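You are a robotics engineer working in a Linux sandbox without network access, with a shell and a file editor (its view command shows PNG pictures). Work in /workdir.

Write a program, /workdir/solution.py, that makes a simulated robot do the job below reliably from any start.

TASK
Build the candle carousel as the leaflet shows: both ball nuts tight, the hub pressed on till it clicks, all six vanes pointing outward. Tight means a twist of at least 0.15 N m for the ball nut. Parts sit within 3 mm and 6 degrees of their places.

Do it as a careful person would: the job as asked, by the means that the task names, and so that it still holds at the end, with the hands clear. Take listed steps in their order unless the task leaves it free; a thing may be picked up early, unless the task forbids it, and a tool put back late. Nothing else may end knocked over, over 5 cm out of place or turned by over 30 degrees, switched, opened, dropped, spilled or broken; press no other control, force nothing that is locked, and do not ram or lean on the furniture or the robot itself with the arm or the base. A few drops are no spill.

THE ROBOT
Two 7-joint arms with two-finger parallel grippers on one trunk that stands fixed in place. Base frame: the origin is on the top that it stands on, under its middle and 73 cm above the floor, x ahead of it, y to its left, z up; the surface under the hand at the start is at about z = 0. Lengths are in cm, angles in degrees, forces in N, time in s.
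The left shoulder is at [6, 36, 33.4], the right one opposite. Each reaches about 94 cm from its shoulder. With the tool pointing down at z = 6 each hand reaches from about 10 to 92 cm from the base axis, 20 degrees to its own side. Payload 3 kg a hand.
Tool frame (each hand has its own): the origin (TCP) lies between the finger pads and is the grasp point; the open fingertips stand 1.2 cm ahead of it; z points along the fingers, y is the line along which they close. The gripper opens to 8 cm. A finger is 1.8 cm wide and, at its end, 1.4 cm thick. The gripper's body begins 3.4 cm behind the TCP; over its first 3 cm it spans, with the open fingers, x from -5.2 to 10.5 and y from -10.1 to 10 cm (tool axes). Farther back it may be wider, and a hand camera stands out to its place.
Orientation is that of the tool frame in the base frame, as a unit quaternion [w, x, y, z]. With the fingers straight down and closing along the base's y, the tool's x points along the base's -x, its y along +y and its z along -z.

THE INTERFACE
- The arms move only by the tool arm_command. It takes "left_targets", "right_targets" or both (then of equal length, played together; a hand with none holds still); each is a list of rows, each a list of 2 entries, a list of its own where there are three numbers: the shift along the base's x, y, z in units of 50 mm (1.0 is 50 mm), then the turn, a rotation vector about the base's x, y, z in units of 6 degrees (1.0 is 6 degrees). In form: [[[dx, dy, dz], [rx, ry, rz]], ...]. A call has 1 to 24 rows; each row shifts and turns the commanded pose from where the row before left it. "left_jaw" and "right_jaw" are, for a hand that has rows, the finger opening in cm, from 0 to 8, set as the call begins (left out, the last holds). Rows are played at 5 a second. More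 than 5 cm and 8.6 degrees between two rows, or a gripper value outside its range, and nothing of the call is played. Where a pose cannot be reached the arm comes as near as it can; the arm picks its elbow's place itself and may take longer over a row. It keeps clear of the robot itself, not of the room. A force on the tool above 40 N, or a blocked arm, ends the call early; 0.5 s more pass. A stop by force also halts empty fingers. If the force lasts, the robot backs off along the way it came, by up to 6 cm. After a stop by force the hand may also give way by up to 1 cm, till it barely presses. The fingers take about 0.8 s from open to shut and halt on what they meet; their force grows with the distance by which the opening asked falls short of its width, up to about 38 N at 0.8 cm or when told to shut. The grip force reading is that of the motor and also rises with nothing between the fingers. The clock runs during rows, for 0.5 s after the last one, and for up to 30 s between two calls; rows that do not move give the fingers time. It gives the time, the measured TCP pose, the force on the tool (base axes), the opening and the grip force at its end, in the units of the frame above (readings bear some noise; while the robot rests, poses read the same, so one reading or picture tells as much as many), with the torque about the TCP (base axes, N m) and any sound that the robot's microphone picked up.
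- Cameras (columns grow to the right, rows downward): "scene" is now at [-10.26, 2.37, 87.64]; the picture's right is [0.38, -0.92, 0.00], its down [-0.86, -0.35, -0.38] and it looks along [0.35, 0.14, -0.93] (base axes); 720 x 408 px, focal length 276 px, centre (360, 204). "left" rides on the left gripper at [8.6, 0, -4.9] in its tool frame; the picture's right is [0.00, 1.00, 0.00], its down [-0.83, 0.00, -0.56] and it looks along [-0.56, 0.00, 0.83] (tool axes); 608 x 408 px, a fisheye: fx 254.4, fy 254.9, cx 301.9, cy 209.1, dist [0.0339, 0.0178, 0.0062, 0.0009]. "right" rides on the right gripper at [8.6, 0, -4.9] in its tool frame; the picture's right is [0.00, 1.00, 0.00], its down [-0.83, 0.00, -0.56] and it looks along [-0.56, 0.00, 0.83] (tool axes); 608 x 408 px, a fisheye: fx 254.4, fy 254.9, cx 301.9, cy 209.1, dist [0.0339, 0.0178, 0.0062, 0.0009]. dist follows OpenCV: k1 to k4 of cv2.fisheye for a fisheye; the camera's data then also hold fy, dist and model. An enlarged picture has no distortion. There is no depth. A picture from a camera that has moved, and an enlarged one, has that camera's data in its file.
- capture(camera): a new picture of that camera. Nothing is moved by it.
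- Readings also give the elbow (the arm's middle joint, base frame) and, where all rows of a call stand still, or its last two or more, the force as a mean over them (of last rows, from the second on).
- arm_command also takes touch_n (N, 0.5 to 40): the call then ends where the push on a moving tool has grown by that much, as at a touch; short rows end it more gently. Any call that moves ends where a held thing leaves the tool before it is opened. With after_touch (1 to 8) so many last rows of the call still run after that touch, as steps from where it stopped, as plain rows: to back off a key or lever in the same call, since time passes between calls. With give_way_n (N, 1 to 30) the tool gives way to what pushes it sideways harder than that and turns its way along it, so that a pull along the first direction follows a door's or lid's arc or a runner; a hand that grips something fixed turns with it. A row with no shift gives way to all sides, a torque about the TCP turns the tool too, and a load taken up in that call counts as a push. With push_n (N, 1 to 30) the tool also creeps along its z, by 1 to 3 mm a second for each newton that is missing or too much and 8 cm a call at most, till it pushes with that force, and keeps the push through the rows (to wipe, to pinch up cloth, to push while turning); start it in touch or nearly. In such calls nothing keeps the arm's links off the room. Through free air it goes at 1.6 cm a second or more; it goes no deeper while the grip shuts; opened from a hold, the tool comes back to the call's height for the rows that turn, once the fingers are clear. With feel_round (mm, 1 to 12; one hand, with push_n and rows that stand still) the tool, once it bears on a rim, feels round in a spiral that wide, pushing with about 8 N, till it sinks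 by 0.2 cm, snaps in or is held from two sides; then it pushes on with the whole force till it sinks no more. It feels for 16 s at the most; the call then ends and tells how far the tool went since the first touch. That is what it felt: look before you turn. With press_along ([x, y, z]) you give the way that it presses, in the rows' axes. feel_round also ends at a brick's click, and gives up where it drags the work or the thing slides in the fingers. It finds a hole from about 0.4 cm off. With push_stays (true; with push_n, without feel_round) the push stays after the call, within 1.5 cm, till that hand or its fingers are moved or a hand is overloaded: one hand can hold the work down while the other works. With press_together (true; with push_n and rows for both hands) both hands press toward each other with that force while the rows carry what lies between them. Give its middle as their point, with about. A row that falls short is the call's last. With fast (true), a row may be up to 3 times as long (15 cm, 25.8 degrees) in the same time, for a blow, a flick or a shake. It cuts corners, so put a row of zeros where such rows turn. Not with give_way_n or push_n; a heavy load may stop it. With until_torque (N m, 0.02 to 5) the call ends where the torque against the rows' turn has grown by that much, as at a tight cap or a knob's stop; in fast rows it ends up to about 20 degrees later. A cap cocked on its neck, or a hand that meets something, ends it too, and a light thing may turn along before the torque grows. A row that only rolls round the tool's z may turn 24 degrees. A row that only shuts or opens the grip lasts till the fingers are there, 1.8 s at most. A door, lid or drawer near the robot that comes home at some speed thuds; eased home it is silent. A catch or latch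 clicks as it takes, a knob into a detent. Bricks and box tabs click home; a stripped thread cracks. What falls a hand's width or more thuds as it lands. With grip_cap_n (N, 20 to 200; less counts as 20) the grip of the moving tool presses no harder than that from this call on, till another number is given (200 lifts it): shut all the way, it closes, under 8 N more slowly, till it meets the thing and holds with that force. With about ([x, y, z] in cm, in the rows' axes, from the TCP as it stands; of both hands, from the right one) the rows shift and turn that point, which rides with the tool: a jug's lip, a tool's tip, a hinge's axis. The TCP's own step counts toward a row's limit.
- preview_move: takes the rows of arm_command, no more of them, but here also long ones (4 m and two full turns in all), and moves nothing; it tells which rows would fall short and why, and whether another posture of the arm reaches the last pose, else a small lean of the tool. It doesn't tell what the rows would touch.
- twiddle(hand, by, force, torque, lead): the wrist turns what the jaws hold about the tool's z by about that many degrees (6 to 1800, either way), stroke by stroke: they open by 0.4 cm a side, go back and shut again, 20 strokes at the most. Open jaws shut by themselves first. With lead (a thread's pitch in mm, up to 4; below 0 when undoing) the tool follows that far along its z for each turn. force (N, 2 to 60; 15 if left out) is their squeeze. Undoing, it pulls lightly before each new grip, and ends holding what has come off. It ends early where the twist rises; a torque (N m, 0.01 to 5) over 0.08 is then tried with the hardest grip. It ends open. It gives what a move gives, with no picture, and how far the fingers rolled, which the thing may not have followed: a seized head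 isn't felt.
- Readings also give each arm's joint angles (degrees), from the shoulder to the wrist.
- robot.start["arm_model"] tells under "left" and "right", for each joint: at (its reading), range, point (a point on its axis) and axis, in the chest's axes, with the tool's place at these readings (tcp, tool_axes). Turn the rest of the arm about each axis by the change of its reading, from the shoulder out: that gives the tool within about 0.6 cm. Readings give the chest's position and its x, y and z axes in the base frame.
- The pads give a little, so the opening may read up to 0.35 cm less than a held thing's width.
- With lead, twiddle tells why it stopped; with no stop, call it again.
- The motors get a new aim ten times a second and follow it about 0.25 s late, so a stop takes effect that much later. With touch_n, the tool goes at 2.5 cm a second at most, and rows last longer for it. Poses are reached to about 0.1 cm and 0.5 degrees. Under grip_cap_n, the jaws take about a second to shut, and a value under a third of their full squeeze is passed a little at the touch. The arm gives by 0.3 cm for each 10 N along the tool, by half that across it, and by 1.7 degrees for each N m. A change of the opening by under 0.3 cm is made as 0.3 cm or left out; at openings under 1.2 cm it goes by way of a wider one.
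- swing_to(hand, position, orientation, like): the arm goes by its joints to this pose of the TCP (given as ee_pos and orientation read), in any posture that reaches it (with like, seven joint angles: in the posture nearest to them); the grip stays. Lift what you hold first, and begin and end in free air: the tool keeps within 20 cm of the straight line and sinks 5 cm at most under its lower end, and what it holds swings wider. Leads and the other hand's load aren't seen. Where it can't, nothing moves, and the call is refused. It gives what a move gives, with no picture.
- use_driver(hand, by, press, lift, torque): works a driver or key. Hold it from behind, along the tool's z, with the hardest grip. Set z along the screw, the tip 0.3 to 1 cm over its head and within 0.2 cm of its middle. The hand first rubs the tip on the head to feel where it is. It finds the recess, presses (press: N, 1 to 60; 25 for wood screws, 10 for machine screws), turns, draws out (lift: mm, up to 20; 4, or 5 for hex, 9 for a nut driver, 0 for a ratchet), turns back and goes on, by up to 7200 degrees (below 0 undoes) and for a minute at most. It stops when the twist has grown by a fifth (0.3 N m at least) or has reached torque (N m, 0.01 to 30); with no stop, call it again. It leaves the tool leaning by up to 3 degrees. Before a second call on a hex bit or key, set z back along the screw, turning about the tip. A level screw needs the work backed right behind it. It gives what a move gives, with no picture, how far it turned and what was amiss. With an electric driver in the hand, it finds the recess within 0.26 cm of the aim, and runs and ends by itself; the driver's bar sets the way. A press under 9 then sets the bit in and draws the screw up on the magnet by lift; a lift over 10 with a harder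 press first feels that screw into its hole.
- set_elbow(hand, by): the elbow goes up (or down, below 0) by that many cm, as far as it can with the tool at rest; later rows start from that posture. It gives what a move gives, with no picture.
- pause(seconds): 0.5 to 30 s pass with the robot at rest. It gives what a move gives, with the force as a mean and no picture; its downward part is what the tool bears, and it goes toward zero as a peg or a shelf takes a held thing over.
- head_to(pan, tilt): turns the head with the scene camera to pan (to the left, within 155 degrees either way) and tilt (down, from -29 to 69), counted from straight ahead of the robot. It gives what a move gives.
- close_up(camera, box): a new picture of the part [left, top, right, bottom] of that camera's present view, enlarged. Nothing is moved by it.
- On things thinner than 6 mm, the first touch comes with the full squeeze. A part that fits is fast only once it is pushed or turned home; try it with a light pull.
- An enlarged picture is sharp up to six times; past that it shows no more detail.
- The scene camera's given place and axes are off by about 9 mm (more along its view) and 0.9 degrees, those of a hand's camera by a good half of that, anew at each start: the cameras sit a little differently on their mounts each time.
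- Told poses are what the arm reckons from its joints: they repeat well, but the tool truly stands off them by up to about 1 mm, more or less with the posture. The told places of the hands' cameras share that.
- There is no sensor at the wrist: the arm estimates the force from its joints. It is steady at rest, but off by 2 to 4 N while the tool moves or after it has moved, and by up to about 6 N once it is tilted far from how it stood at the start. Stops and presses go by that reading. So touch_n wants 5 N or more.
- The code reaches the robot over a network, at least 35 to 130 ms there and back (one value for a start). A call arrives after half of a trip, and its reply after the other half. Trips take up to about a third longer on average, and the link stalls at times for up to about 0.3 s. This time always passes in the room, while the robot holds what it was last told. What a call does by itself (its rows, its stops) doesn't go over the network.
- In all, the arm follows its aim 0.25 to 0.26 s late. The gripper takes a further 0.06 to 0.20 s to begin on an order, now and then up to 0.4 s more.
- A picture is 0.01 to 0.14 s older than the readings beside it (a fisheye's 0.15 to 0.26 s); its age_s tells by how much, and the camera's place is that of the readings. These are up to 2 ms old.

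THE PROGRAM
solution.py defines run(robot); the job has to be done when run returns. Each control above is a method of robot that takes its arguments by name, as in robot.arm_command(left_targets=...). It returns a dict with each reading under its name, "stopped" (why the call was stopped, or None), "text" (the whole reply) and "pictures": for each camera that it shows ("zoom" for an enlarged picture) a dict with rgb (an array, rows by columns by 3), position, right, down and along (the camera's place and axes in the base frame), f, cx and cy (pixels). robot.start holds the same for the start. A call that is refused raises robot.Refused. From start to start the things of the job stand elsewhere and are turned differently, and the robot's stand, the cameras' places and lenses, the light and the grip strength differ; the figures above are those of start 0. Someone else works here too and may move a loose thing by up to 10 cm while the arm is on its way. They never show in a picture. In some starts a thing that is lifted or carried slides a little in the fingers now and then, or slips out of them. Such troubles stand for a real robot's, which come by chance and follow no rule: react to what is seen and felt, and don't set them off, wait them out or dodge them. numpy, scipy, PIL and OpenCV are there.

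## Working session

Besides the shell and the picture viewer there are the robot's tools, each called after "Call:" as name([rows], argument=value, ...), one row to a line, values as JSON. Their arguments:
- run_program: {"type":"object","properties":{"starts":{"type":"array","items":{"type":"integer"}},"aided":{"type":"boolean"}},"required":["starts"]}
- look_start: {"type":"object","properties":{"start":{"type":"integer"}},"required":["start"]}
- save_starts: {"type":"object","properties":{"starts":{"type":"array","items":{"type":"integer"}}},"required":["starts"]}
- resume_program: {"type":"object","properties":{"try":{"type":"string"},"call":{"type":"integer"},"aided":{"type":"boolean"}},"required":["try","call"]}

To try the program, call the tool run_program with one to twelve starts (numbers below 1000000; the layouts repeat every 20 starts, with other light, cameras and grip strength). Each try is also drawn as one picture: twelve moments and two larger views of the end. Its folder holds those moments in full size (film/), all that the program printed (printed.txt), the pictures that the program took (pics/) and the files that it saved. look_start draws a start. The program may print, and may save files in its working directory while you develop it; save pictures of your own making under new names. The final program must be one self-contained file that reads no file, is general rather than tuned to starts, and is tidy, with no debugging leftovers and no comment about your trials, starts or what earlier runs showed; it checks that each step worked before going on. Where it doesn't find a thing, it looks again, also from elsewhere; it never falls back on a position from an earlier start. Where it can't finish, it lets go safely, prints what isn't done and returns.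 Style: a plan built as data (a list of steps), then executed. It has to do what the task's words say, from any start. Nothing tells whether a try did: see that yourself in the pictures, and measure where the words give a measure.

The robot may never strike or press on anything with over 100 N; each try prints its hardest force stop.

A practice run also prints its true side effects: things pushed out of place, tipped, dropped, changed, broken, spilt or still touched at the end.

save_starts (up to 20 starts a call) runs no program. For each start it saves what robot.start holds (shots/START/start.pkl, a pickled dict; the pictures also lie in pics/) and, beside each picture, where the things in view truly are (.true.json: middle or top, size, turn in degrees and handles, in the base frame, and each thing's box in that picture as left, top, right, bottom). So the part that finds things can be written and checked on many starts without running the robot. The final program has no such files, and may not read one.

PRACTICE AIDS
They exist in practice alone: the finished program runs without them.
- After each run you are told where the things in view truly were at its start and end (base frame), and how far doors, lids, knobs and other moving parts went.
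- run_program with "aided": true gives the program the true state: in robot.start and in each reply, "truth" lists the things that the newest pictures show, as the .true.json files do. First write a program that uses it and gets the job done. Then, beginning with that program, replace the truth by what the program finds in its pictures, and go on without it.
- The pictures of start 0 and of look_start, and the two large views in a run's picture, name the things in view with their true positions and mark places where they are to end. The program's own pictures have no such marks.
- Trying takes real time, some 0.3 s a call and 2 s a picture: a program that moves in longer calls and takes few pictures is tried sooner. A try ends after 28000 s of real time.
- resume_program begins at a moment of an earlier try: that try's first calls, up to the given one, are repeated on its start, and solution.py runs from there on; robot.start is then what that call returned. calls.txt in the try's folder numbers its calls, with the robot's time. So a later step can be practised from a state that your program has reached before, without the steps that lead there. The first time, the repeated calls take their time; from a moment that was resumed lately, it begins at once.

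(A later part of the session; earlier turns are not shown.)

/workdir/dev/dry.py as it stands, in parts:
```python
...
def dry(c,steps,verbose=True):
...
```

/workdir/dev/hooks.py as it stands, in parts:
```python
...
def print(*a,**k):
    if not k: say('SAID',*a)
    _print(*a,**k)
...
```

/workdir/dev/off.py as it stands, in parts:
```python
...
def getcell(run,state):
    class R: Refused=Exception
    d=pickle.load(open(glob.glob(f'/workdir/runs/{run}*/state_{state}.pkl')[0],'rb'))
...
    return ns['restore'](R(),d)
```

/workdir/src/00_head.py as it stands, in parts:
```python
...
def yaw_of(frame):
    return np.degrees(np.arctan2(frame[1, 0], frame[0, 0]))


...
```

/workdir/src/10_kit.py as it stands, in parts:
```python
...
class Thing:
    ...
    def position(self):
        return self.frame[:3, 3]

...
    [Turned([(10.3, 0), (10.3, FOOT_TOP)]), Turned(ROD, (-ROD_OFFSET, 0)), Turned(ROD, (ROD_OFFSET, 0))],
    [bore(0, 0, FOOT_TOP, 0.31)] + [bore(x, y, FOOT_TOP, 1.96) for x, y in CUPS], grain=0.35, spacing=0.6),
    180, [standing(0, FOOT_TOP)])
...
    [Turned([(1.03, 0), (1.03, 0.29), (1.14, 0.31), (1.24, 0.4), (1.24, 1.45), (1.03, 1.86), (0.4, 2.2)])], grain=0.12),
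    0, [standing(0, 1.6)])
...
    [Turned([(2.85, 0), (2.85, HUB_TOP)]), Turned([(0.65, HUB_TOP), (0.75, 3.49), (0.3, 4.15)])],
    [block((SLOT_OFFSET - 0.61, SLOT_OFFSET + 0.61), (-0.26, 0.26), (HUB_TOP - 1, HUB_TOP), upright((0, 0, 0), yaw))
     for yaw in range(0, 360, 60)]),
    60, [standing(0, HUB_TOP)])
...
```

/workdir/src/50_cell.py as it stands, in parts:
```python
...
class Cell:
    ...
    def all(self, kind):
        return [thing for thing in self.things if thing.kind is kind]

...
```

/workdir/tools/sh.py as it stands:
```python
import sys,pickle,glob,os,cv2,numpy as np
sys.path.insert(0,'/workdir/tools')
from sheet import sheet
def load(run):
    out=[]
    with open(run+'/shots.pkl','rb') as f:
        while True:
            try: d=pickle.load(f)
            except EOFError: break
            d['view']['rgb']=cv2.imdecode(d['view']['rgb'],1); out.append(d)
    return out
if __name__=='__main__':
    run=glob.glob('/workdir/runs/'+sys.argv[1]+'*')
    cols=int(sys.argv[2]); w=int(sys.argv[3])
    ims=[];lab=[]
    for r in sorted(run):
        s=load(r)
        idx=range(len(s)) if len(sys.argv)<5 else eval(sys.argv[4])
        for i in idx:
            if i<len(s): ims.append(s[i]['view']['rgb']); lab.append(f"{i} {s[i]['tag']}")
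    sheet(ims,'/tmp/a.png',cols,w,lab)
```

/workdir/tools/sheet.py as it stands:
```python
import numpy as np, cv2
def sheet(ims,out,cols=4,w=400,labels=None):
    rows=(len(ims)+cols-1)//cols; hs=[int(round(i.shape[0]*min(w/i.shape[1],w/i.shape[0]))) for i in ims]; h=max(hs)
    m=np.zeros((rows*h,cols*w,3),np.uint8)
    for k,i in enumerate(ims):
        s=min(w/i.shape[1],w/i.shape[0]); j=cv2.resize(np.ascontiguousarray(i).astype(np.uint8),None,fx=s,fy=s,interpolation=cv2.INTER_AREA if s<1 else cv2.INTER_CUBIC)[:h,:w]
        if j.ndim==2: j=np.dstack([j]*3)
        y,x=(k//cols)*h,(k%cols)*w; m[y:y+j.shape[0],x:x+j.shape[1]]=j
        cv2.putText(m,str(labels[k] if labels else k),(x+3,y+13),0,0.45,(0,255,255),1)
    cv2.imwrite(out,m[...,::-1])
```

```bash
cd /workdir && cat src/50_cell.py; cat dev/hooks.py; cat tools/b.sh tools/l.sh
```

```text
# ---------------------------------------------------------------------------- the work place

UNSEEN_HEIGHT = 28.0
PEDESTAL = Turned([(9.0, 0), (9.0, 11.5), (9.9, 12.5), (9.9, 40)]).surface(1.2)
KIT = (FOOT, TURNTABLE, TREE, HUB, BEAM, VANE, PILLAR, TEALIGHT, NUT)


class Cell:
    """The robot with what it knows of the table."""

    def __init__(self, robot):
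        self.robot, self.reading = robot, robot.start
        self.things, self.stands, self.floor = [], np.zeros((0, 3)), UNSEEN_HEIGHT
        self.bounds = np.array([(-35.0, -62.0, 0.0), (72.0, 66.5, 0.0)])
        self.left, self.right = self.arms = Arm(self, "left"), Arm(self, "right")

    def call(self, name, **arguments):
        self.reading = getattr(self.robot, name)(**arguments)
        for arm in self.arms:
            arm.check_hold()
        return self.reading

    def heard(self, *sounds):
        """Whether the microphone picked up one of these during the last call."""
        return any(sound in line for line in self.reading["text"].splitlines() if line.startswith("heard") for sound in sounds)

    def other(self, arm):
        return self.left if arm is self.right else self.right

    def all(self, kind):
        return [thing for thing in self.things if thing.kind is kind]

    def loose(self, kind):
        return [thing for thing in self.all(kind) if thing.carrier is None]

    def built(self, kind):
        return [thing for thing in self.all(kind) if thing.carrier]

    def with_riders(self, thing):
        return [thing] + [part for rider in self.things if rider.carrier is thing for part in self.with_riders(rider)]

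    def forget(self, *things):
        self.things = [thing for thing in self.things if thing not in things]

    def relocate(self, thing, frame):
        """Notes a thing's new pose; what it carries goes along."""
        for rider in self.things:
            if rider.carrier is thing:
                self.relocate(rider, frame @ inverse(thing.frame) @ rider.frame)
        thing.frame = frame

    def space(self, arm, without=(), parked=False, extra=()):
        """What an arm has to keep clear of; the other arm may be taken as parked out of its way."""
        other = self.other(arm)
        points = [t.cloud() for t in self.things if t not in without and t is not arm.held]
        points += [self.stands, column((0, 0), 6.5, 14), column(other.chain.shoulder[:2], 10, 40), *extra]
        centres = spaced((-4, 0, 10), (-10, 0, 95), 6)
        radii = np.full(len(centres), 6.0)
        if not parked:
            points.append(place(other.tool, HAND_CLOUD))
            limbs = limb_balls(other.chain, other.joints)
            centres, radii = np.vstack([centres, limbs[0][0]]), np.r_[radii, limbs[1] + 1.5]
        return Space(np.vstack(points), self.floor, self.bounds, (centres, radii),
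                     (PEDESTAL + arm.chain.shoulder * (X + Y)).astype(np.float32))

    # measuring

    def near(self, *group):
        """The things that may hide some of a group. What the hands hold is noted in each view."""
        return [other for other in self.things if other not in (*group, self.left.held, self.right.held)
                and other.kind is not LEAFLET and norm(other.position[:2] - group[0].position[:2]) < 22]

    def locate(self, thing, views, search):
        """Measures a thing that is about where it was last seen."""
        stance = thing.kind.stances[0]
        if thing.carrier:
            return self.locate_rotor(thing, views, 0.2, 2, 0)
        freedom = resting(thing.frame, search, 3 * search * (thing.kind.repeat > 0), stance.lift, stance.lean)
        starts = [thing.rolled_to(roll) for roll in stance.rolls if search > 0.5]
        sighting = plainest(fit(views, thing.kind.shape, start, freedom, self.near(thing)) for start in starts or [thing.frame])
        self.relocate(thing, sighting.sure(thing))

    def locate_rotor(self, thing, views, search, spin, rock):
        """Measures the turntable or the hub along with what it carries. They spin as one."""
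        turntable, group = self.all(TURNTABLE)[0], self.with_riders(thing)
        freedom = Freedom(thing.frame, np.array([0.15, 0.15, 0.06, 0.3 + rock, 0.3 + rock, spin]),
                          np.array([search, search, 0, rock, rock, spin]))
        frame = fit(views, Assembly(group), thing.frame, freedom, self.near(*group)).sure(thing)
        self.relocate(turntable, frame @ inverse(thing.frame) @ turntable.frame)
        turntable.seat = upright(turntable.seat[:3, 3], yaw_of(turntable.frame) - yaw_of(turntable.carrier.frame))

    def square_up(self):
        """Forgets the small errors of earlier measurements: the foot lies flat, and each part sits in its seat."""
        foot = self.all(FOOT)[0]
        foot.frame = upright(foot.position * (X + Y), yaw_of(foot.frame))
        for thing in self.with_riders(foot)[1:]:
            thing.frame = thing.carrier.frame @ thing.seat

    def locate_built(self, thing, view):
        """Measures the foot, unless the vanes hide it, then what rides on it. Until the beam is on,
        the turntable rocks on its pin."""
        if thing.kind is RACK_SLOT:
            return self.locate(thing, [view], 0.5)
        self.square_up()
        try:
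            self.locate(self.all(FOOT)[0], [view], 1.0)
        except Failed:
            if thing.kind is not HUB:
                raise
        if thing.kind is not FOOT:
            rocks = not self.built(BEAM)
            self.locate_rotor(thing, [view], 0.3 * (not rocks), 25, 4 * rocks)

    # looking about

    def survey_of(self, views):
        screens = [(pose(arm.chain.shoulder * (X + Y) + Z * 20), np.array([9.0, 9, 20])) for arm in self.arms]
        screens += [(pose(Z * 10), np.array([5.0, 5, 10]))]
        screens += [(thing.frame @ LEAFLET_FACE[0], LEAFLET_FACE[1]) for thing in self.all(LEAFLET)]
        return Survey(views, screens)

    def overview(self, arm, x, y, yaw=0.0):
        """A wide picture from high over a place."""
        self.other(arm).park()
        arm.go(*[arm.aimed(np.array([x + ahead, y, 0]), yaw, tilt, distance)
                 for ahead in (0, 6, 12) for distance in (44, 50) for tilt in (-25, -10)])
        return arm.look()

    def calibrate(self, arm, foot):
        """Looks at the foot from several sides to learn how the hand's camera sits. Gives the wide views."""
        close, wide = [], []
        rim = np.vstack([around(11.5, 3) * 11.5, around(9, 3) * 9 + Z * 15])
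        for yaw, tilt in ((-90, 5), (-80, -28), (0, -15), (70, -25), (35, 5), (-40, 0)):
            if len(close) < 4:
                try:
                    arm.go(*[arm.aimed(foot.position + Z * 2, yaw * arm.outward, tilt, d) for d in range(36, 54, 4)])
                except Failed:
                    continue
                close.append(arm.look(place(foot.frame, rim)))
                if yaw:
                    wide.append(arm.look())
        arm.mounting, foot.frame = mounting_error(close, foot.frame)
        return wide

    def take_stock(self):
        """Finds the foot, checks both hand cameras on it, then finds the leaflet and all the parts."""
        for arm in self.arms:
            arm.move(shifted(arm.tool, Z * max(0.0, 36 - arm.tool[2, 3])))
        views = []
        for arm, sides in ((self.right, (-20, 0, 20)), (self.left, (36,))):
            own = []
            for y in sides:
                own.append(self.overview(arm, 36, y))
                self.things = self.things or self.survey_of(own[-1:]).find(FOOT, 1, [])
                if self.things:
                    break
            else:
                raise Failed("the foot was not found")
            own += self.calibrate(arm, self.things[0])
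            for view in own:
                view.camera = view.told @ arm.mounting
            views += own
        self.things += self.survey_of(views).find(LEAFLET, 1, self.things)
        survey = self.survey_of(views)
        for kind in KIT[1:]:
            self.things += survey.find(kind, kind.count, self.things)
        self.stands = survey.stands([t for t in self.things if t.kind.colour == "brown"])
        self.floor = 0.0
        if self.missing():
            self.recount(self.right, self.things[0].position)
        self.stands = np.vstack([self.stands] + [column(t.position[:2], 4.5, 2.0) for t in self.all(TURNTABLE)])

    def missing(self):
        return [kind for kind in KIT if len(self.all(kind)) < kind.count]

    def recount(self, arm, near):
        """Looks over the table again, about a place and then farther off, till every part is accounted for."""
        arm.rise_to(22)
        x, y = np.clip(near[:2], (20, -36), (46, 44))
        spots = [(x, y, 0), (x, y, -60 * arm.outward), (26, -28, 70), (46, -22, 0), (20, 2, 40), (42, 10, 0), (34, 42, -40)]
        views = []
        for k, (x, y, yaw) in enumerate(spots):
            arm = arm if k < 2 else self.left if y > 0 else self.right
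            try:
                views.append(self.overview(arm, x, y, yaw))
            except Dropped:
                raise
            except Failed:
                continue
            if len(views) > 1:
                survey = self.survey_of(views)
                for thing in [t for t in self.things if t.kind in KIT and t not in (self.left.held, self.right.held)]:
                    self.confirm(thing, survey, near)
                for kind in self.missing():
                    self.things += survey.find(kind, kind.count - len(self.all(kind)), self.things,
                                               0.3 if k + 1 == len(spots) else 0.45)
                if not self.missing():
                    return

    def seek_anew(self, kind):
        """Forgets where the loose parts of a kind were taken to be, and looks for them again."""
        self.forget(*self.loose(kind))
        self.recount(self.right, self.all(FOOT)[0].position)

    def confirm(self, thing, survey, near):
        """Forgets a loose thing that no longer shows where it was; the foot is sought anew, with all that it carries."""
        views = survey.best_views(thing.cloud().mean(0))
        if views and thing.carrier is None and norm(thing.position - near) < 25:
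            others = [other for other in self.things if other is not thing]
            sighting = fit(views, thing.kind.shape, thing.frame, resting(thing.frame, 0.4, thing.kind is FOOT), others)
            if thing.kind is not FOOT:
                if sighting.match < 0.4:
                    self.forget(thing)
            elif sighting.match > 0.4:
                self.relocate(thing, sighting.frame)
            else:
                for foot in survey.find(FOOT, 1, []):
                    self.relocate(thing, upright(foot.position, yaw_of(thing.frame) + wrap(yaw_of(foot.frame) - yaw_of(thing.frame), 180)))

# ======== development hooks
import pickle, time, traceback, base64, zlib
np.set_printoptions(precision=2,suppress=True,linewidth=170)
LAST=[None]
WATCH=('nut','hub')
LOGF=open('log.txt','w'); NCALL=[0]; NVIEW=[0]; T0=time.time()
def say(*a): print(*[round(float(x),2) if isinstance(x,(float,np.floating)) else x for x in a],file=LOGF,flush=True)
def dump(d):
    with open('shots.pkl','ab') as f: pickle.dump(d,f)
def keep(view,tag,**kw):
    d=dict(view.__dict__); d['cache']={}; d['load']=[]; d['rgb']=cv2.imencode('.png',view.rgb)[1]
    dump(dict(tag=tag,view=d,**kw))
STD=('left_','right_','t:','chest','head pan','left joints','right joints')
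def extra(r): return [l[:170] for l in r['text'].split('\n') if l and not l.startswith(STD)]
def st(a,tag=''):
    r=a.cell.reading; h=a.side
    say(tag,'t',r['t'],a.tool[:3,3],'F',a.force,'T',r[h+'_wrist_torque'],'gap',a.gap,r[h+'_grip_force'],extra(r))
class Proxy:
    def __init__(s,r): s.r=r; s.start=r.start; s.Refused=r.Refused
    def __getattr__(s,name):
        f=getattr(s.r,name)
        def g(**k):
            try: r=f(**k)
            except s.Refused as e: say('  REFUSED',name,str(e)[:200],np.round(k.get('like',[])),LAST[0] and LAST[0].get(k.get('hand','left')+'_joint angles')); raise
            NCALL[0]+=1
            if 'left_joint angles' in r: LAST[0]=r
            h=k.get('hand') or ('left' if 'left_targets' in k else 'right' if 'right_targets' in k else None)
            if r.get('truth'):
                with open('truth.pkl','ab') as tf: pickle.dump((NCALL[0],r['truth']),tf)
            if name=='preview_move':
                if 'fall short' in r['text']: say('  #%d preview'%NCALL[0],r['text'][:300])
            elif h:
                o={a:b for a,b in k.items() if a not in('hand','left_targets','right_targets','position','orientation','like')}
                say('  #%d'%NCALL[0],name[:5],h[0],len(k.get(h+'_targets',[])),o or '','t',r['t'],np.array(r[h+'_ee_pos']),'F',np.array(r[h+'_wrist_force']).round(1),'g',r[h+'_finger_gap'],(r['stopped'] or '')[8:80],[l for l in extra(r) if 'ound' in l or 'lick' in l or 'short' in l or 'thud' in l or name in('twiddle',)] or '')
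            return r
        return g
_look=Arm.look
def look(s,points=None):
    v=_look(s,points); v.id=NVIEW[0]; NVIEW[0]+=1; keep(v,'v',side=s.side,tool=s.tool,gap=s.gap,call=NCALL[0]); return v
Arm.look=look
_fit=fit; QUIET=[True]; FITS=[]
def fit(views,shape,frame,freedom,others=()):
    s=_fit(views,shape,frame,freedom,others)
    if not QUIET[0]:
        name=[k.name for k in (*KIT,LEAFLET,RACK_SLOT) if k.shape is shape]; name=name[0] if name else '?'
        say('  fit',name,[v.id for v in views],'m',s.match,s.frame[:3,3],'d',s.frame[:3,3]-frame[:3,3],turn_vector(s.frame[:3,:3]@frame[:3,:3].T).round(1),'lean',lean_of(s.frame))
        with open('fits.pkl','ab') as f: pickle.dump(dict(name=name,ids=[v.id for v in views],start=frame,frame=s.frame,match=s.match,freedom=dict(freedom.__dict__),others=[(o.kind.name,o.frame) for o in [*others,*views[0].load]],parts=[([k.name for k in KIT if k.shape is sh][0],fr) for sh,fr in getattr(shape,'parts',[])]),f)
    return s
_find=Survey.find
def find(s,*a,**k):
    q=QUIET[0]; QUIET[0]=True; r=_find(s,*a,**k); QUIET[0]=q
    say('  found',[(t.kind.name,*t.position.round(1).tolist(),round(yaw_of(t.frame)),round(lean_of(t.frame))) for t in r]); return r
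Survey.find=find
_choose=Planner.choose
def choose(s,*a,**k):
    t=time.process_time(); w=_choose(s,*a,**k)
    if not w: say('WAY none',time.process_time()-t); return w
    ty=lambda T: round(np.degrees(np.arctan2(-T[0,1],T[1,1])))
    say('WAY',w.thing.kind.name,w.thing.position,w.arm.side,'tilt',w.grasp.tilt,'yaws',ty(w.pick.tool),ty(w.put.tool),'cost',w.cost,w.pick.cost,w.put.cost,w.pick.joints.round(),w.put.joints.round(),'cpu',time.process_time()-t); return w
Planner.choose=choose
_recover=Job.recover; NREC=[0]
def recover(s,f):
    say('TROUBLE',f); NREC[0]+=1; save_state(s.cell,'r%d'%NREC[0]); return _recover(s,f)
Job.recover=recover
def save_state(cell,tag):
    s={k:v for k,v in cell.robot.start.items() if k!='pictures'}
    s['pictures']={a.side:{**a.lens,'rgb':a.lens['rgb'].shape} for a in cell.arms}
    d=dict(start=s,ncall=NCALL[0],reading={k:v for k,v in cell.reading.items() if k not in('pictures','arm_model')},
        things=[(t.kind.name,t.frame,cell.things.index(t.carrier) if t.carrier else None) for t in cell.things],seats=[t.seat for t in cell.things],stands=cell.stands,
        arms=[(a.mounting,cell.things.index(a.held) if a.held in cell.things else None,a.grip) for a in cell.arms])
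    pickle.dump(d,open(f'state_{tag}.pkl','wb')); say('STATE',tag,'call',NCALL[0],'real',round(time.time()-T0))
def restore(robot,d):
    s=d['start']
    for p in s['pictures'].values():
        if isinstance(p['rgb'],tuple): p['rgb']=np.zeros(p['rgb'],np.uint8)
    robot.start=s; cell=Cell(robot); cell.reading=d['reading']; NCALL[0]=d['ncall']
    K={k.name:k for k in (*KIT,LEAFLET,RACK_SLOT)}
    cell.things=[Thing(K[n],f) for n,f,c in d['things']]
    for t,(n,f,c) in zip(cell.things,d['things']): t.carrier=None if c is None else cell.things[c]
    cell.stands=d['stands']; cell.floor=0.0
    for k,t in enumerate(cell.things):
        if 'seats' in d: t.seat=d['seats'][k]
        elif t.carrier:
            rel=inverse(t.carrier.frame)@t.frame; st=[s for s in PLAN if s.kind is t.kind][0]
            s0=min(st.seats,key=lambda s:norm(s[:3,3]-rel[:3,3])); t.seat=s0 if t.kind is VANE else upright(s0[:3,3],yaw_of(rel))
    for a,(m,h,g) in zip(cell.arms,d['arms']): a.mounting=m; a.held=None if h is None else cell.things[h]; a.grip=g; a.held_gap=a.gap
    return cell
_undone=undone; DONE=[None]
def undone(cell,plan):
    r=_undone(cell,plan); k=len(plan)-len(r)
    if k!=DONE[0] and cell.things: DONE[0]=k; save_state(cell,k)
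    return r
_stock=Cell.take_stock
def take_stock(cell):
    if 'STATE' not in globals(): _stock(cell)
    QUIET[0]=False
Cell.take_stock=take_stock
_print=print
def print(*a,**k):
    if not k: say('SAID',*a)
    _print(*a,**k)
_run=run; _Cell=Cell
def run(robot):
    global Cell,PLAN
    robot=Proxy(robot)
    if 'STATE' in globals():
        cell=restore(robot,pickle.loads(zlib.decompress(base64.b64decode(STATE)))); Cell=lambda r: cell
        if 'tweak' in globals(): tweak(cell)
    PLAN=PLAN[:UPTO]
    try: _run(robot)
    except Exception: say(traceback.format_exc()); raise
    say('END cpu',time.process_time())
UPTO=19
#!/bin/bash
# usage: b.sh experiment.py [run state]
cd /workdir; cat src/*.py dev/hooks.py $1 > solution.py
if [ -n "$2" ]; then python3 - "$2" "$3" <<'PY'
import sys,glob,base64,zlib,pickle
f=glob.glob(f'/workdir/runs/{sys.argv[1]}*/state_{sys.argv[2]}.pkl')[0]; b=open(f,'rb').read()
open('/workdir/solution.py','a').write(f"\nSTATE={base64.b64encode(zlib.compress(b))!r}\n"); print(f,'call',pickle.loads(b)['ncall'])
PY
fi
python3 -m py_compile solution.py; date
#!/bin/bash
# brief log: l.sh run [pattern]
cat /workdir/runs/$1*/log.txt | grep -v '^    ' | grep -v -e ' swing ' -e '^  File' | sed 's/  */ /g; s/\[ /[/g; s/arm_c //; s/00000000[0-9]*//g; s/99999999[0-9]*/9/g' | cut -c1-${2:-170}
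```

```bash
cd /workdir && cat src/10_kit.py
```

```text
# ---------------------------------------------------------------------------- solids

def spaced(a, b, spacing):
    """Points along the line from a to b."""
    a, b = np.asarray(a, float), np.asarray(b, float)
    count = max(1, int(np.ceil(norm(b - a) / spacing)))
    return a + (np.arange(count)[:, None] + 0.5) / count * (b - a)


def edge_rows(points, tangents, one_face, other_face, sharp):
    """Edge points, one to a row, each with its direction, its two faces' normals and its sharpness."""
    columns = np.broadcast_arrays(points, tangents, one_face, other_face)
    flag = np.full(columns[0].shape[:-1] + (1,), float(sharp))
    return np.concatenate([*columns, flag], -1).reshape(-1, 13)


def around(radius, spacing):
    count = int(np.clip(2 * np.pi * radius / spacing, 16, 160))
    return heading(np.arange(count) * 360.0 / count)


class Turned:
    """A solid turned about an upright axis; the profile lists (radius, height) from the bottom up."""

    def __init__(self, profile, at=(0, 0)):
        self.profile = np.array([(0, profile[0][1]), *profile, (0, profile[-1][1])], float)
        self.frame = pose((*at, 0))
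        radius = self.profile[:, 0].max()
        self.bounds = np.array([(-radius, -radius, profile[0][1]), (radius, radius, profile[-1][1])])

    def holds(self, points):
        radii, heights = self.profile[1:-1].T
        radius = np.interp(points[..., 2], heights + 1e-6 * np.arange(len(heights)), radii, left=0, right=0)
        return norm(points[..., :2]) < radius

    def surface(self, spacing):
        rings = np.vstack([self.profile] + [spaced(a, b, spacing) for a, b in zip(self.profile, self.profile[1:])
                                            if norm(b - a) > spacing])
        counts = np.maximum(1, np.ceil(2 * np.pi * rings[:, 0] / spacing).astype(int) + 2 * (rings[:, 0] > 0))
        return np.vstack([heading(np.arange(n) * 360.0 / n) * r + z * Z for (r, z), n in zip(rings, counts)])

    def edges(self, spacing):
        along = unit(np.diff(self.profile, axis=0))
        rows = []

        def normal(k, outward):
            return outward * along[k, 1] - Z * along[k, 0]

        for k, (radius, height) in enumerate(self.profile[1:-1]):
            out = around(radius, spacing)
            if along[k, 0] * along[k + 1, 1] > along[k, 1] * along[k + 1, 0]:
                rows.append(edge_rows(out * radius + Z * height, np.cross(Z, out), normal(k, out),
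                                      normal(k + 1, out), along[k] @ along[k + 1] < 0.3))
        yaws = np.arange(0, 360, 6.0)
        for k in np.flatnonzero(along[:, 1] > 0.1):
            line = spaced(self.profile[k], self.profile[k + 1], spacing)[:, None]
            out = heading(yaws)
            rows.append(edge_rows(out * line[..., :1] + Z * line[..., 1:], out * along[k, 0] + Z * along[k, 1],
                                  normal(k, heading(yaws - 3)), normal(k, heading(yaws + 3)), False))
        return np.vstack(rows)


class Prism:
    """A convex outline, given anticlockwise, drawn out between two heights of its own frame."""

    def __init__(self, outline, low, high, frame=np.eye(4)):
        self.corners = np.array([(x, y, 0) for x, y in outline], float)
        self.sides = np.roll(self.corners, -1, 0) - self.corners
        self.normals = unit(np.cross(self.sides, Z))
        self.low, self.high, self.frame = low, high, frame
        self.bounds = np.array([self.corners.min(0) + Z * low, self.corners.max(0) + Z * high])

    def holds(self, points):
        within = (points @ self.normals.T < np.sum(self.corners * self.normals, 1)).all(-1)
        return within & (points[..., 2] > self.low) & (points[..., 2] < self.high)

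    def surface(self, spacing):
        rim = np.vstack([self.corners] + [spaced(a, a + s, spacing) for a, s in zip(self.corners, self.sides)])
        steps = [np.linspace(a, b, int((b - a) / spacing) + 2) for a, b in self.bounds.T]
        grid = np.array(list(itertools.product(steps[0], steps[1], [(self.low + self.high) / 2])))
        face = grid[self.holds(grid)] * (X + Y)
        return np.vstack([rim + Z * z for z in steps[2]] + [face + Z * self.high])

    def edges(self, spacing):
        rows = []
        for corner, side, normal, before in zip(self.corners, self.sides, self.normals, np.roll(self.normals, 1, 0)):
            line = spaced(corner, corner + side, max(spacing, norm(side) / 24))
            rows.append(edge_rows(line + Z * self.high, unit(side), normal, Z, True))
            rows.append(edge_rows(line + Z * self.low, unit(side), normal, -Z, True))
            rows.append(edge_rows(spaced(corner + Z * self.low, corner + Z * self.high, spacing), Z,
                                  before, normal, before @ normal < 0.3))
        return np.vstack(rows)


def block(xs, ys, zs, frame=np.eye(4)):
    return Prism([(xs[0], ys[0]), (xs[1], ys[0]), (xs[1], ys[1]), (xs[0], ys[1])], *zs, frame)


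def bore(x, y, z, radius):
    """The mouth of a round hole in a top face."""
    return Turned([(radius, z - 1), (radius, z)], (x, y))


def placed_edges(frame, rows):
    rows = np.column_stack([(rows[:, :12].reshape(-1, 3) @ frame[:3, :3].T).reshape(-1, 12), rows[:, 12]])
    rows[:, :3] += frame[:3, 3]
    return rows


class Shape:
    """Some solids with holes in their top faces, or just a hole."""

    def __init__(self, solids, holes=(), grain=0.15, spacing=0.5):
        self.solids, self.holes = solids, holes
        self.cloud = np.vstack([place(s.frame, s.surface(spacing)) for s in solids or holes])
        rows = [placed_edges(s.frame, s.edges(grain)) for s in solids]
        for hole in holes:
            mouth = placed_edges(hole.frame, hole.edges(grain * 0.6))
            mouth = mouth[mouth[:, 11] > 0.99]
            mouth[:, 6:9] = Z
            rows.append(mouth)
        self.edges = np.vstack(rows)
        self.bounds = self.cloud.min(0) - 0.2, self.cloud.max(0) + 0.2

    def holds(self, points):
        held = ((points > self.bounds[0]) & (points < self.bounds[1])).all(-1)
        if held.any():
            held[held] = np.any([s.holds(place(inverse(s.frame), points[held])) for s in self.solids], 0)
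        return held


class Assembly:
    """Several things as one shape, in the frame of the first."""

    def __init__(self, things):
        self.parts = [(thing.kind.shape, inverse(things[0].frame) @ thing.frame) for thing in things]
        self.edges = np.vstack([placed_edges(frame, shape.edges) for shape, frame in self.parts])

    def holds(self, points):
        return np.any([shape.holds(place(inverse(frame), points)) for shape, frame in self.parts], 0)


def boxes_of(solids, frame=np.eye(4)):
    """Each solid's bounding box as (its middle's pose, half its size)."""
    return [(frame @ s.frame @ pose(s.bounds.mean(0)), np.diff(s.bounds, axis=0)[0] / 2) for s in solids]


def hand_shape(gap):
    """The gripper in its tool frame, as (fingers, all behind them)."""
    fingers = []
    for side in (1, -1):
        def across(a, b):
            return sorted((side * (gap / 2 + a), side * (gap / 2 + b)))
        fingers += [Prism([(-0.6, -0.9), (0.9, -0.9), (1.2, -0.55), (1.2, 0.55), (0.9, 0.9), (-0.6, 0.9)],
                          *across(0, 1.4), pose(axes=np.column_stack([Z, X, Y]))),
                    block((-1, 1), across(0.9, 2.1), (-1.9, -0.6)),
                    block((-1.05, 1.05), across(1.1, 2.7), (-3.3, -1.9))]
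    return fingers, HAND_BODY


HAND_BODY = [
    block((-2.1, 2.1), (-10.2, 10.2), (-7, -3.35)),
    block((-2.7, 2.7), (-10.2, 10.2), (-12, -7)),
    block((-5.2, -2), (-1.6, 1.6), (-8.5, -4.4)),
    block((-1.2, 1.2), (-1.3, 1.3), (-2.9, 0.0), pose((8.1, 0, -5.2), turn(Y * -34))),
    block((0, 6.5), (-0.6, 0.6), (-0.6, 0.6), pose((2.3, 0, -9.4), turn(Y * -22))),
    block((-4.2, 4.2), (-4.2, 4.2), (-17, -10.4)),
    block((-2.7, 2.7), (-9, 9), (-15, -12)),
]
HAND_CLOUD = np.vstack([place(solid.frame, solid.surface(1.5)) for solid in HAND_BODY + hand_shape(4.0)[0]])


# ---------------------------------------------------------------------------- the kit

@dataclass(eq=False)
class Kind:
    """A sort of part. Its frame has z up when built in, with the origin at its lowest point.
    `merit` tells how well its colour and edges can be expected to show, `repeat` after what turn it looks the same."""
    name: str
    count: int
    colour: str
    merit: float
    shape: Shape
    repeat: float
    stances: list
    top: float = field(init=False)

    def __post_init__(self):
        self.top = self.shape.cloud[:, 2].max()


@dataclass(eq=False)
class Stance:
    """A way of resting: the part's pose over the table, the heights at which to look for it,
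    the ways it may face, how far its height and lean may differ, and how it may lean on its side."""
    frame: np.ndarray
    faces: tuple
    yaws: tuple = (0,)
    lift: float = 0.1
    lean: tuple = (0.2, 0.2)
    rolls: tuple = (0,)


@dataclass(eq=False)
class Thing:
    """One part, where it was last seen. Once built in, it rides on its carrier, in whose frame its seat is given."""
    kind: Kind
    frame: np.ndarray
    carrier: "Thing" = None
    seat: np.ndarray = None

    @property
    def position(self):
        return self.frame[:3, 3]

    def cloud(self):
        return place(self.frame, self.kind.shape.cloud)

    def rolled_to(self, roll):
        """Its pose when turned about its middle till its y axis rises by that angle."""
        middle = pose(np.mean(self.kind.shape.bounds, 0))
        roll -= np.degrees(np.arcsin(self.frame[2, 1]))
        return self.frame @ middle @ pose(axes=turn(X * roll)) @ inverse(middle)

    def footing(self):
        """The pose that the fingers square up to: not on its side, and no lower than it can stand."""
        level = self.rolled_to(0)
        lowest = max(self.cloud()[:, 2].min(), self.kind.stances[0].frame[2, 3] - 0.05)
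        return raised(level, lowest - place(level, self.kind.shape.cloud)[:, 2].min())


def standing(height, *faces, **more):
    return Stance(pose(Z * height), faces, **more)


FOOT_TOP, ROD_OFFSET, ROD_TOP = 2.0, 7.8, 14.7
CUPS = [(x, y) for x in (-4.35, 4.35) for y in (-6.21, 6.21)]
DISC_TOP, SPINDLE_TOP, TREE_OFFSET, TREE_PEG = 3.15, 17.9, 2.87, 1.0
HUB_TOP, SLOT_OFFSET, VANE_TAB = 1.75, 1.8, 1.48
ROD = [(0.3, FOOT_TOP), (0.3, ROD_TOP - 0.18), (0.2, ROD_TOP)]
BLADE = [(2.61, -0.78), (8.03, -1.73), (8.5, -1.55), (8.77, -1.06), (8.77, 1.06), (8.5, 1.55), (8.03, 1.73), (2.61, 0.78)]
TAB = [(-0.5, 0), (0.5, 0), (0.595, 0.1), (0.595, VANE_TAB), (-0.595, VANE_TAB), (-0.595, 0.1)]

FOOT = Kind("foot", 1, "brown", 0.35, Shape(
    [Turned([(10.3, 0), (10.3, FOOT_TOP)]), Turned(ROD, (-ROD_OFFSET, 0)), Turned(ROD, (ROD_OFFSET, 0))],
    [bore(0, 0, FOOT_TOP, 0.31)] + [bore(x, y, FOOT_TOP, 1.96) for x, y in CUPS], grain=0.35, spacing=0.6),
    180, [standing(0, FOOT_TOP)])
TEALIGHT = Kind("tealight", 4, "white", 0.58, Shape([Turned([(1.895, 0), (1.895, 1.8)])]), 0, [standing(0, 1.8)])
TURNTABLE = Kind("turntable", 1, "white", 0.65, Shape(
    [Turned([(4.52, DISC_TOP - 1.2), (4.52, DISC_TOP)]),
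     Turned([(0.75, DISC_TOP), (0.75, 10.4), (0.42, 10.9), (0.3, 10.9), (0.3, SPINDLE_TOP - 0.2), (0.17, SPINDLE_TOP)]),
     Turned([(0.15, 0), (0.28, 0.2), (0.28, DISC_TOP - 1.2)])],
    [bore(x, 0, DISC_TOP, 0.52) for x in (-TREE_OFFSET, TREE_OFFSET)], grain=0.25),
    180, [standing(0.35, 0.35 + DISC_TOP)])
TREE = Kind("tree", 2, "green", 0.48, Shape(
    [Turned([(0.48, 0), (0.48, TREE_PEG), (1.25, TREE_PEG), (1.25, 2.1), (0.88, 3.0), (1.1, 3.0), (0.58, 4.5),
             (0.8, 4.5), (0.1, 6.15)])]),
    0, [standing(0.4, 3.4)])
PILLAR = Kind("pillar", 2, "pale", 0.32, Shape(
    [Turned([(1.29, 0), (1.29, 0.8), (1.0, 1.2), (1.2, 1.8), (1.0, 2.4), (1.1, 3.5), (1.1, 7.0), (1.0, 8.1),
             (1.2, 8.7), (1.0, 9.3), (1.29, 9.7), (1.29, 10.5)])], [bore(0, 0, 10.5, 0.39)]),
    0, [standing(0, 1, 4, 7, 10.4)])
BEAM = Kind("beam", 1, "brown", 0.62, Shape(
    [block((-9.27, 9.27), (-1.37, 1.37), (0, 1))], [bore(x, 0, 1, 0.37) for x in (-ROD_OFFSET, 0, ROD_OFFSET)]),
    180, [standing(0, 1.5, yaws=range(0, 180, 6), lift=0.8, lean=(4, 4), rolls=(0, -14, 14, -28, 28))])
NUT = Kind("ball nut", 2, "red", 0.68, Shape(
    [Turned([(1.03, 0), (1.03, 0.29), (1.14, 0.31), (1.24, 0.4), (1.24, 1.45), (1.03, 1.86), (0.4, 2.2)])], grain=0.12),
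    0, [standing(0, 1.6)])
HUB = Kind("hub", 1, "red", 0.35, Shape(
    [Turned([(2.85, 0), (2.85, HUB_TOP)]), Turned([(0.65, HUB_TOP), (0.75, 3.49), (0.3, 4.15)])],
    [block((SLOT_OFFSET - 0.61, SLOT_OFFSET + 0.61), (-0.26, 0.26), (HUB_TOP - 1, HUB_TOP), upright((0, 0, 0), yaw))
     for yaw in range(0, 360, 60)]),
    60, [standing(0, HUB_TOP)])
VANE = Kind("vane", 6, "pale", 0.55, Shape(
    [block((-0.63, 3.96), (-0.385, 0.385), (VANE_TAB, VANE_TAB + 1.24)),
     Prism(BLADE, -0.105, 0.105, pose(Z * (VANE_TAB + 0.625), turn(X * 28.8))),
     Prism(TAB, -0.25, 0.25, pose(axes=turn(X * 90)))], spacing=0.35),
    360, [standing(0.47, 2.8, yaws=range(0, 360, 6), lean=(0.5, 1.5))])

RACK_SLOT = Kind("rack slot", 0, "tan", 0.5, Shape([], [block((-0.63, 0.63), (-0.28, 0.28), (VANE_TAB - 1, VANE_TAB))], 0.1),
                 360, [standing(0.47, VANE_TAB)])

LEAFLET = Kind("leaflet", 1, "paper", 0.33, Shape(
    [Prism([(0, 0), (19, 0), (14.3, 26.4)], -21, 21, pose(axes=turn(X * 90)))], grain=0.8, spacing=1.0),
    360, [standing(0, 0.5, yaws=range(-30, 31, 3))])
LEAFLET_FACE = (pose((7.15, 0, 13.2), turn(Y * 28.5)), np.array([0.2, 21, 15]))
```

```bash
cd /workdir && cat dev/off.py | head -70; cat > /tmp/p9.py <<'E'
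exec(open('/workdir/dev/dry.py').read())
for r in sys.argv[1:]:
    c=getcell('046_start'+r,0)
    print(r,'foot',c.all(FOOT)[0].position.round(1),round(yaw_of(c.all(FOOT)[0].frame)),'nuts',[n.position[:2].round(1).tolist() for n in c.all(NUT)],'hub',c.all(HUB)[0].position[:2].round(1), 'shoulders',[a.chain.shoulder.round(1).tolist() for a in c.arms][0])
E
python3 /tmp/p9.py 20 21 22 24 26 27 28 29 30 31 32 33
```

```text
import sys,glob,json,pickle,time
sys.path.insert(0,'/workdir/tools')
from sh import load
from sheet import sheet
for f in sorted(glob.glob('/workdir/src/*.py')): exec(compile(open(f).read(),f,'exec'))
np.set_printoptions(precision=2,suppress=True,linewidth=170)
def views(run):
    out=[]
    for d in load(glob.glob('/workdir/runs/'+run+'*')[0]):
        v=View.__new__(View); v.load=[]; v.__dict__.update(d['view']); v.meta=d; v.cache={}; out.append(v)
    return out
def truth(n):
    f=glob.glob(f'/workdir/shots/{n%20}/**/*scene.true.json',recursive=True)[0]
    return json.load(open(f))
def draw(view,shape,frame,img=None,col=(0,255,0),k=1,others=()):
    if img is None: img=cv2.resize(view.rgb,None,fx=k,fy=k,interpolation=cv2.INTER_CUBIC)
    p,_=outline(view,shape,frame,others)
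    for u,v in (view.project(place(frame,p))+0.5)*k-0.5:
        if 0<=int(round(v))<img.shape[0] and 0<=int(round(u))<img.shape[1]: img[int(round(v)),int(round(u))]=col
    return img
def cal11(n,tags=('wide',)):
    CAL=pickle.load(open('/tmp/cal11.pkl','rb')); V=[v for v in views(f'011_start{n}') if v.meta['tag'] in tags]
    for v in V:
        v.camera=v.told@CAL[n,v.meta['side']][0]
        if v.dist is not None: v.grey=table_grey(v)
    return V
def flat_rgb(v,z,xs=(0,72),ys=(-58,64),g=0.2):
    P=np.stack(np.meshgrid(np.arange(xs[1],xs[0],-g),np.arange(ys[1],ys[0],-g),[z],indexing='ij'),-1)[:,:,0]
    return v.sample(v.rgb,v.project(P))*v.shows(P)[...,None]
def ray(v,px):
    d=(np.array(px,float)-v.centre)/v.focal; r=norm(d)
    if v.dist is not None:
        th=r
        for _ in range(20): th=r/np.polyval([*v.dist[::-1],1],th**2)
        loc=np.r_[d/r*np.sin(th),np.cos(th)]
    else: loc=unit(np.r_[d,1])
    return v.camera[:3,:3]@loc
def onz(v,px,z=0):
    d=ray(v,px); return v.eye+d*(z-v.eye[2])/d[2]
def tri(*obs):
    A=np.zeros((3,3));b=np.zeros(3)
    for v,px in obs:
        d=ray(v,px);M=np.eye(3)-np.outer(d,d);A+=M;b+=M@v.eye
    return np.linalg.solve(A,b)
def fits(run):
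    F=[]
    try:
        with open(glob.glob('/workdir/runs/'+run+'*')[0]+'/fits.pkl','rb') as f:
            while True: F.append(pickle.load(f))
    except EOFError: return F
def dimfit(vs,shape,frame,free=(1,1,1,0,0,0,1,1,0),others=(),reaches=(10,8,6,4,3,2)):
    """pose + radial %, vertical %, y-extra %"""
    from scipy.optimize import least_squares
    free=np.array(free,bool); x=np.zeros(9)
    def W(x,p): return place(pose(frame[:3,3]+x[:3],turn(x[3:6])@frame[:3,:3]),p*(1+np.array([x[6],x[6]+x[8],x[7]])/100))
    for reach in reaches:
        fd=[]
        for v in vs:
            p,t=outline(v,shape,pose(frame[:3,3]+x[:3],turn(x[3:6])@frame[:3,:3]),others)
            if len(p)>5: fd.append((v,p,*nearest_edges(v,W(x,p),t@frame[:3,:3].T,reach if v.dist is None else min(reach,3))))
        def res(z):
            y=x.copy(); y[free]=z
            return np.concatenate([np.sum((v.project(W(y,p))-px)*n,1)*np.sqrt(w) for v,p,px,n,w in fd])
        r=least_squares(res,x[free],loss='cauchy',f_scale=reach/5); x[free]=r.x
    return frame[:3,3]+x[:3],x[3:6],x[6:],np.median(abs(r.fun))
def getcell(run,state):
    class R: Refused=Exception
    d=pickle.load(open(glob.glob(f'/workdir/runs/{run}*/state_{state}.pkl')[0],'rb'))
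    src=open('/workdir/dev/hooks.py').read(); ns=dict(globals(),NCALL=[0]); exec(src[src.index('def restore'):src.index('_undone=')],ns)
    return ns['restore'](R(),d)
20 foot [33.6 14.2 -0. ] -93 nuts [[27.0, -9.7], [20.8, -20.9]] hub [ 50.8 -17.2] shoulders [6.0, 36.0, 33.4]
21 foot [33.8  8.  -0.1] -90 nuts [[31.8, -24.6], [26.5, -26.6]] hub [ 49.7 -24.8] shoulders [6.0, 36.0, 33.4]
22 foot [28.1  7.2 -0. ] 92 nuts [[25.9, -25.0], [42.2, -34.1]] hub [ 47.4 -24. ] shoulders [6.0, 36.0, 33.4]
24 foot [29.1  5.4  0.1] 77 nuts [[26.5, -25.5], [43.8, -33.0]] hub [ 51.9 -23.9] shoulders [6.0, 36.0, 33.4]
26 foot [34.3 16.8 -0. ] 75 nuts [[24.2, -23.2], [44.0, -17.0]] hub [ 57.3 -11.2] shoulders [6.0, 36.0, 33.4]
27 foot [29.7 14.1  0.1] 88 nuts [[24.4, -15.7], [18.3, -15.1]] hub [ 46.7 -15.5] shoulders [6.0, 36.0, 33.4]
28 foot [34.4 18.1  0. ] -86 nuts [[33.4, -19.5], [24.9, -16.1]] hub [ 56.5 -12.3] shoulders [6.0, 36.0, 33.4]
29 foot [33.   6.5  0.1] 73 nuts [[26.6, -22.7], [21.5, -23.4]] hub [ 56.3 -16.4] shoulders [6.0, 36.0, 33.4]
30 foot [30.9  6.  -0. ] -78 nuts [[24.4, -25.1], [32.4, -30.4]] hub [ 57.2 -17.9] shoulders [6.0, 36.0, 33.4]
31 foot [36.4 16.   0. ] -88 nuts [[34.1, -24.0], [31.1, -14.0]] hub [ 46.5 -14.3] shoulders [6.0, 36.0, 33.4]
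32 foot [33.  16.7 -0. ] -79 nuts [[33.6, -13.5], [24.2, -10.7]] hub [ 50.5 -18. ] shoulders [6.0, 36.0, 33.4]
33 foot [36.7  7.5 -0.1] 86 nuts [[24.2, -33.0], [24.9, -17.4]] hub [ 58.4 -20. ] shoulders [6.0, 36.0, 33.4]
```

```bash
cd /workdir && grep -n "braces\|outward" /tmp/src_046/60_work.py /tmp/src_046/65_build.py /tmp/src_046/70_plan.py; for s in 20 21 22 24 26 27 28 29 30 31 32 33; do echo "== $s"; grep -h "WAY ball" runs/046_start$s/log.txt | cut -c1-110; done
```

```text
/tmp/src_046/60_work.py:30:    With `braces`, the other hand holds the carousel meanwhile, by one of these grasps on the beam.
/tmp/src_046/60_work.py:41:    braces: list = ()
/tmp/src_046/60_work.py:136:                 if not step.braces or (carrier.frame[:3, :3] @ seat[:3, 3])[1] * arm.outward > 0]
/tmp/src_046/60_work.py:178:                         [beam.frame @ grasp.tool(grasp.yaws[0]) for grasp in step.braces], BRACE_RISE, BRACE_OPENING)
/tmp/src_046/60_work.py:181:        return min(((station.cost + grasp.cost, station) for station, grasp in zip(found, step.braces) if station),
/tmp/src_046/70_plan.py:38:    braces=[Grasp((side * 8.2, 0, -0.3), 2.8, tilt, (90 + 90 * side,), abs(tilt - 35) / 30)
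== 20
WAY ball nut [27.   -9.71 -0.03] right tilt 0.0 yaws 60 87 cost 0.6 0.08 0.0 [ 51.   9.  -0. 166.  -0.   5.  -
WAY ball nut [ 20.83 -20.87  -0.04] left tilt 0.0 yaws 15 116 cost 1.53 0.0 0.79 [ 75.  33.  -0. 118.  -0.  29
== 21
== 22
WAY ball nut [ 42.2  -34.11  -0.02] right tilt 0.0 yaws 90 92 cost 0.19 0.0 0.0 [  3.  11.   0. 161.  -0.   8.
WAY ball nut [ 25.92 -24.97  -0.06] left tilt 0.0 yaws 30 107 cost 1.82 0.0 1.1 [ 72.  40.  -0. 105.   0.  35.
WAY ball nut [39.87 18.09  0.01] left tilt 0.0 yaws -15 107 cost 1.85 0.43 1.1 [ 28.  13.   0. 158.   0.   9. 
WAY ball nut [42.77 17.92  0.04] left tilt 0.0 yaws 15 107 cost 1.56 0.23 1.1 [ 26.  15.   0. 153.   0.  12.  
== 24
== 26
== 27
WAY ball nut [ 24.4  -15.74  -0.04] right tilt 0.0 yaws -150 88 cost 1.71 0.91 0.0 [  8.  24.  53. 155. 116. -
WAY ball nut [ 18.29 -15.13  -0.02] right tilt 0.0 yaws 165 87 cost 1.75 1.25 0.0 [  74.   16.  -24.  154. -15
WAY ball nut [19.35 -3.04 -0.06] right tilt 0.0 yaws 30 42 cost 0.11 0.0 0.01 [ 68.  11.  -0. 162.  -0.   7.  
WAY ball nut [28.05 -6.13 -0.09] right tilt 0.0 yaws -135 -108 cost 0.1 0.0 0.01 [  54.   12.    0.  160.    0
WAY ball nut [34.1  -8.84 -0.13] right tilt 0.0 yaws 120 132 cost 0.1 0.0 0.01 [ 44.  14.   0. 156.   0.  10. 
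WAY ball nut [31.05 -8.9  -0.1 ] right tilt 0.0 yaws -135 -138 cost 0.11 0.0 0.01 [  47.   12.    0.  160.   -
== 28
WAY ball nut [ 33.39 -19.47  -0.03] right tilt 0.0 yaws 30 94 cost 1.15 0.6 0.0 [ 31.   8.  -0. 168.  -0.   4.
WAY ball nut [21.97 -3.09 -0.02] right tilt 0.0 yaws 75 94 cost 0.11 0.0 0.0 [ 64.  11.  -0. 161.  -0.   8. -1
WAY ball nut [ 24.88 -16.15   0.01] left tilt 0.0 yaws 0 123 cost 2.33 0.0 1.6 [ 70.  29.  -0. 125.   0.  26. 
== 29
WAY ball nut [ 21.47 -23.35   0.04] left tilt 0.0 yaws 180 -107 cost 0.18 0.0 0.0 [  75.   36.    0.  112.    
WAY ball nut [ 26.56 -22.74   0.02] right tilt 0.0 yaws 135 73 cost 2.16 1.25 0.0 [  48.   16.  -24.  154. -15
== 30
== 31
WAY ball nut [ 31.06 -14.02  -0.02] left tilt 0.0 yaws -30 47 cost 0.86 0.0 0.56 [ 63.  30.  -0. 124.   0.  26
WAY ball nut [ 34.07 -24.03   0.01] right tilt 0.0 yaws -105 -133 cost 1.72 1.08 0.01 [ -14.    9.   25.  168.
== 32
WAY ball nut [ 33.62 -13.5    0.01] right tilt 0.0 yaws 105 101 cost 0.52 0.0 0.01 [ 39.  11.  -0. 162.  -0.  
WAY ball nut [ 24.25 -10.67  -0.05] right tilt 0.0 yaws -75 -34 cost 0.96 0.83 0.01 [ 79.   8. -16. 168.  31. 
== 33
WAY ball nut [ 24.89 -17.38  -0.07] left tilt 0.0 yaws -165 -94 cost 0.15 0.0 0.0 [ 71.  31.  -0. 123.   0.  2
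WAY ball nut [ 24.24 -32.95  -0.03] right tilt 0.0 yaws -15 87 cost 2.18 1.28 0.01 [   2.   10.   21.  165.  1
WAY ball nut [ 23.99 -32.84  -0.05] right tilt 0.0 yaws 150 87 cost 1.79 1.29 0.01 [  3.  10.  20. 165. 148.  
```

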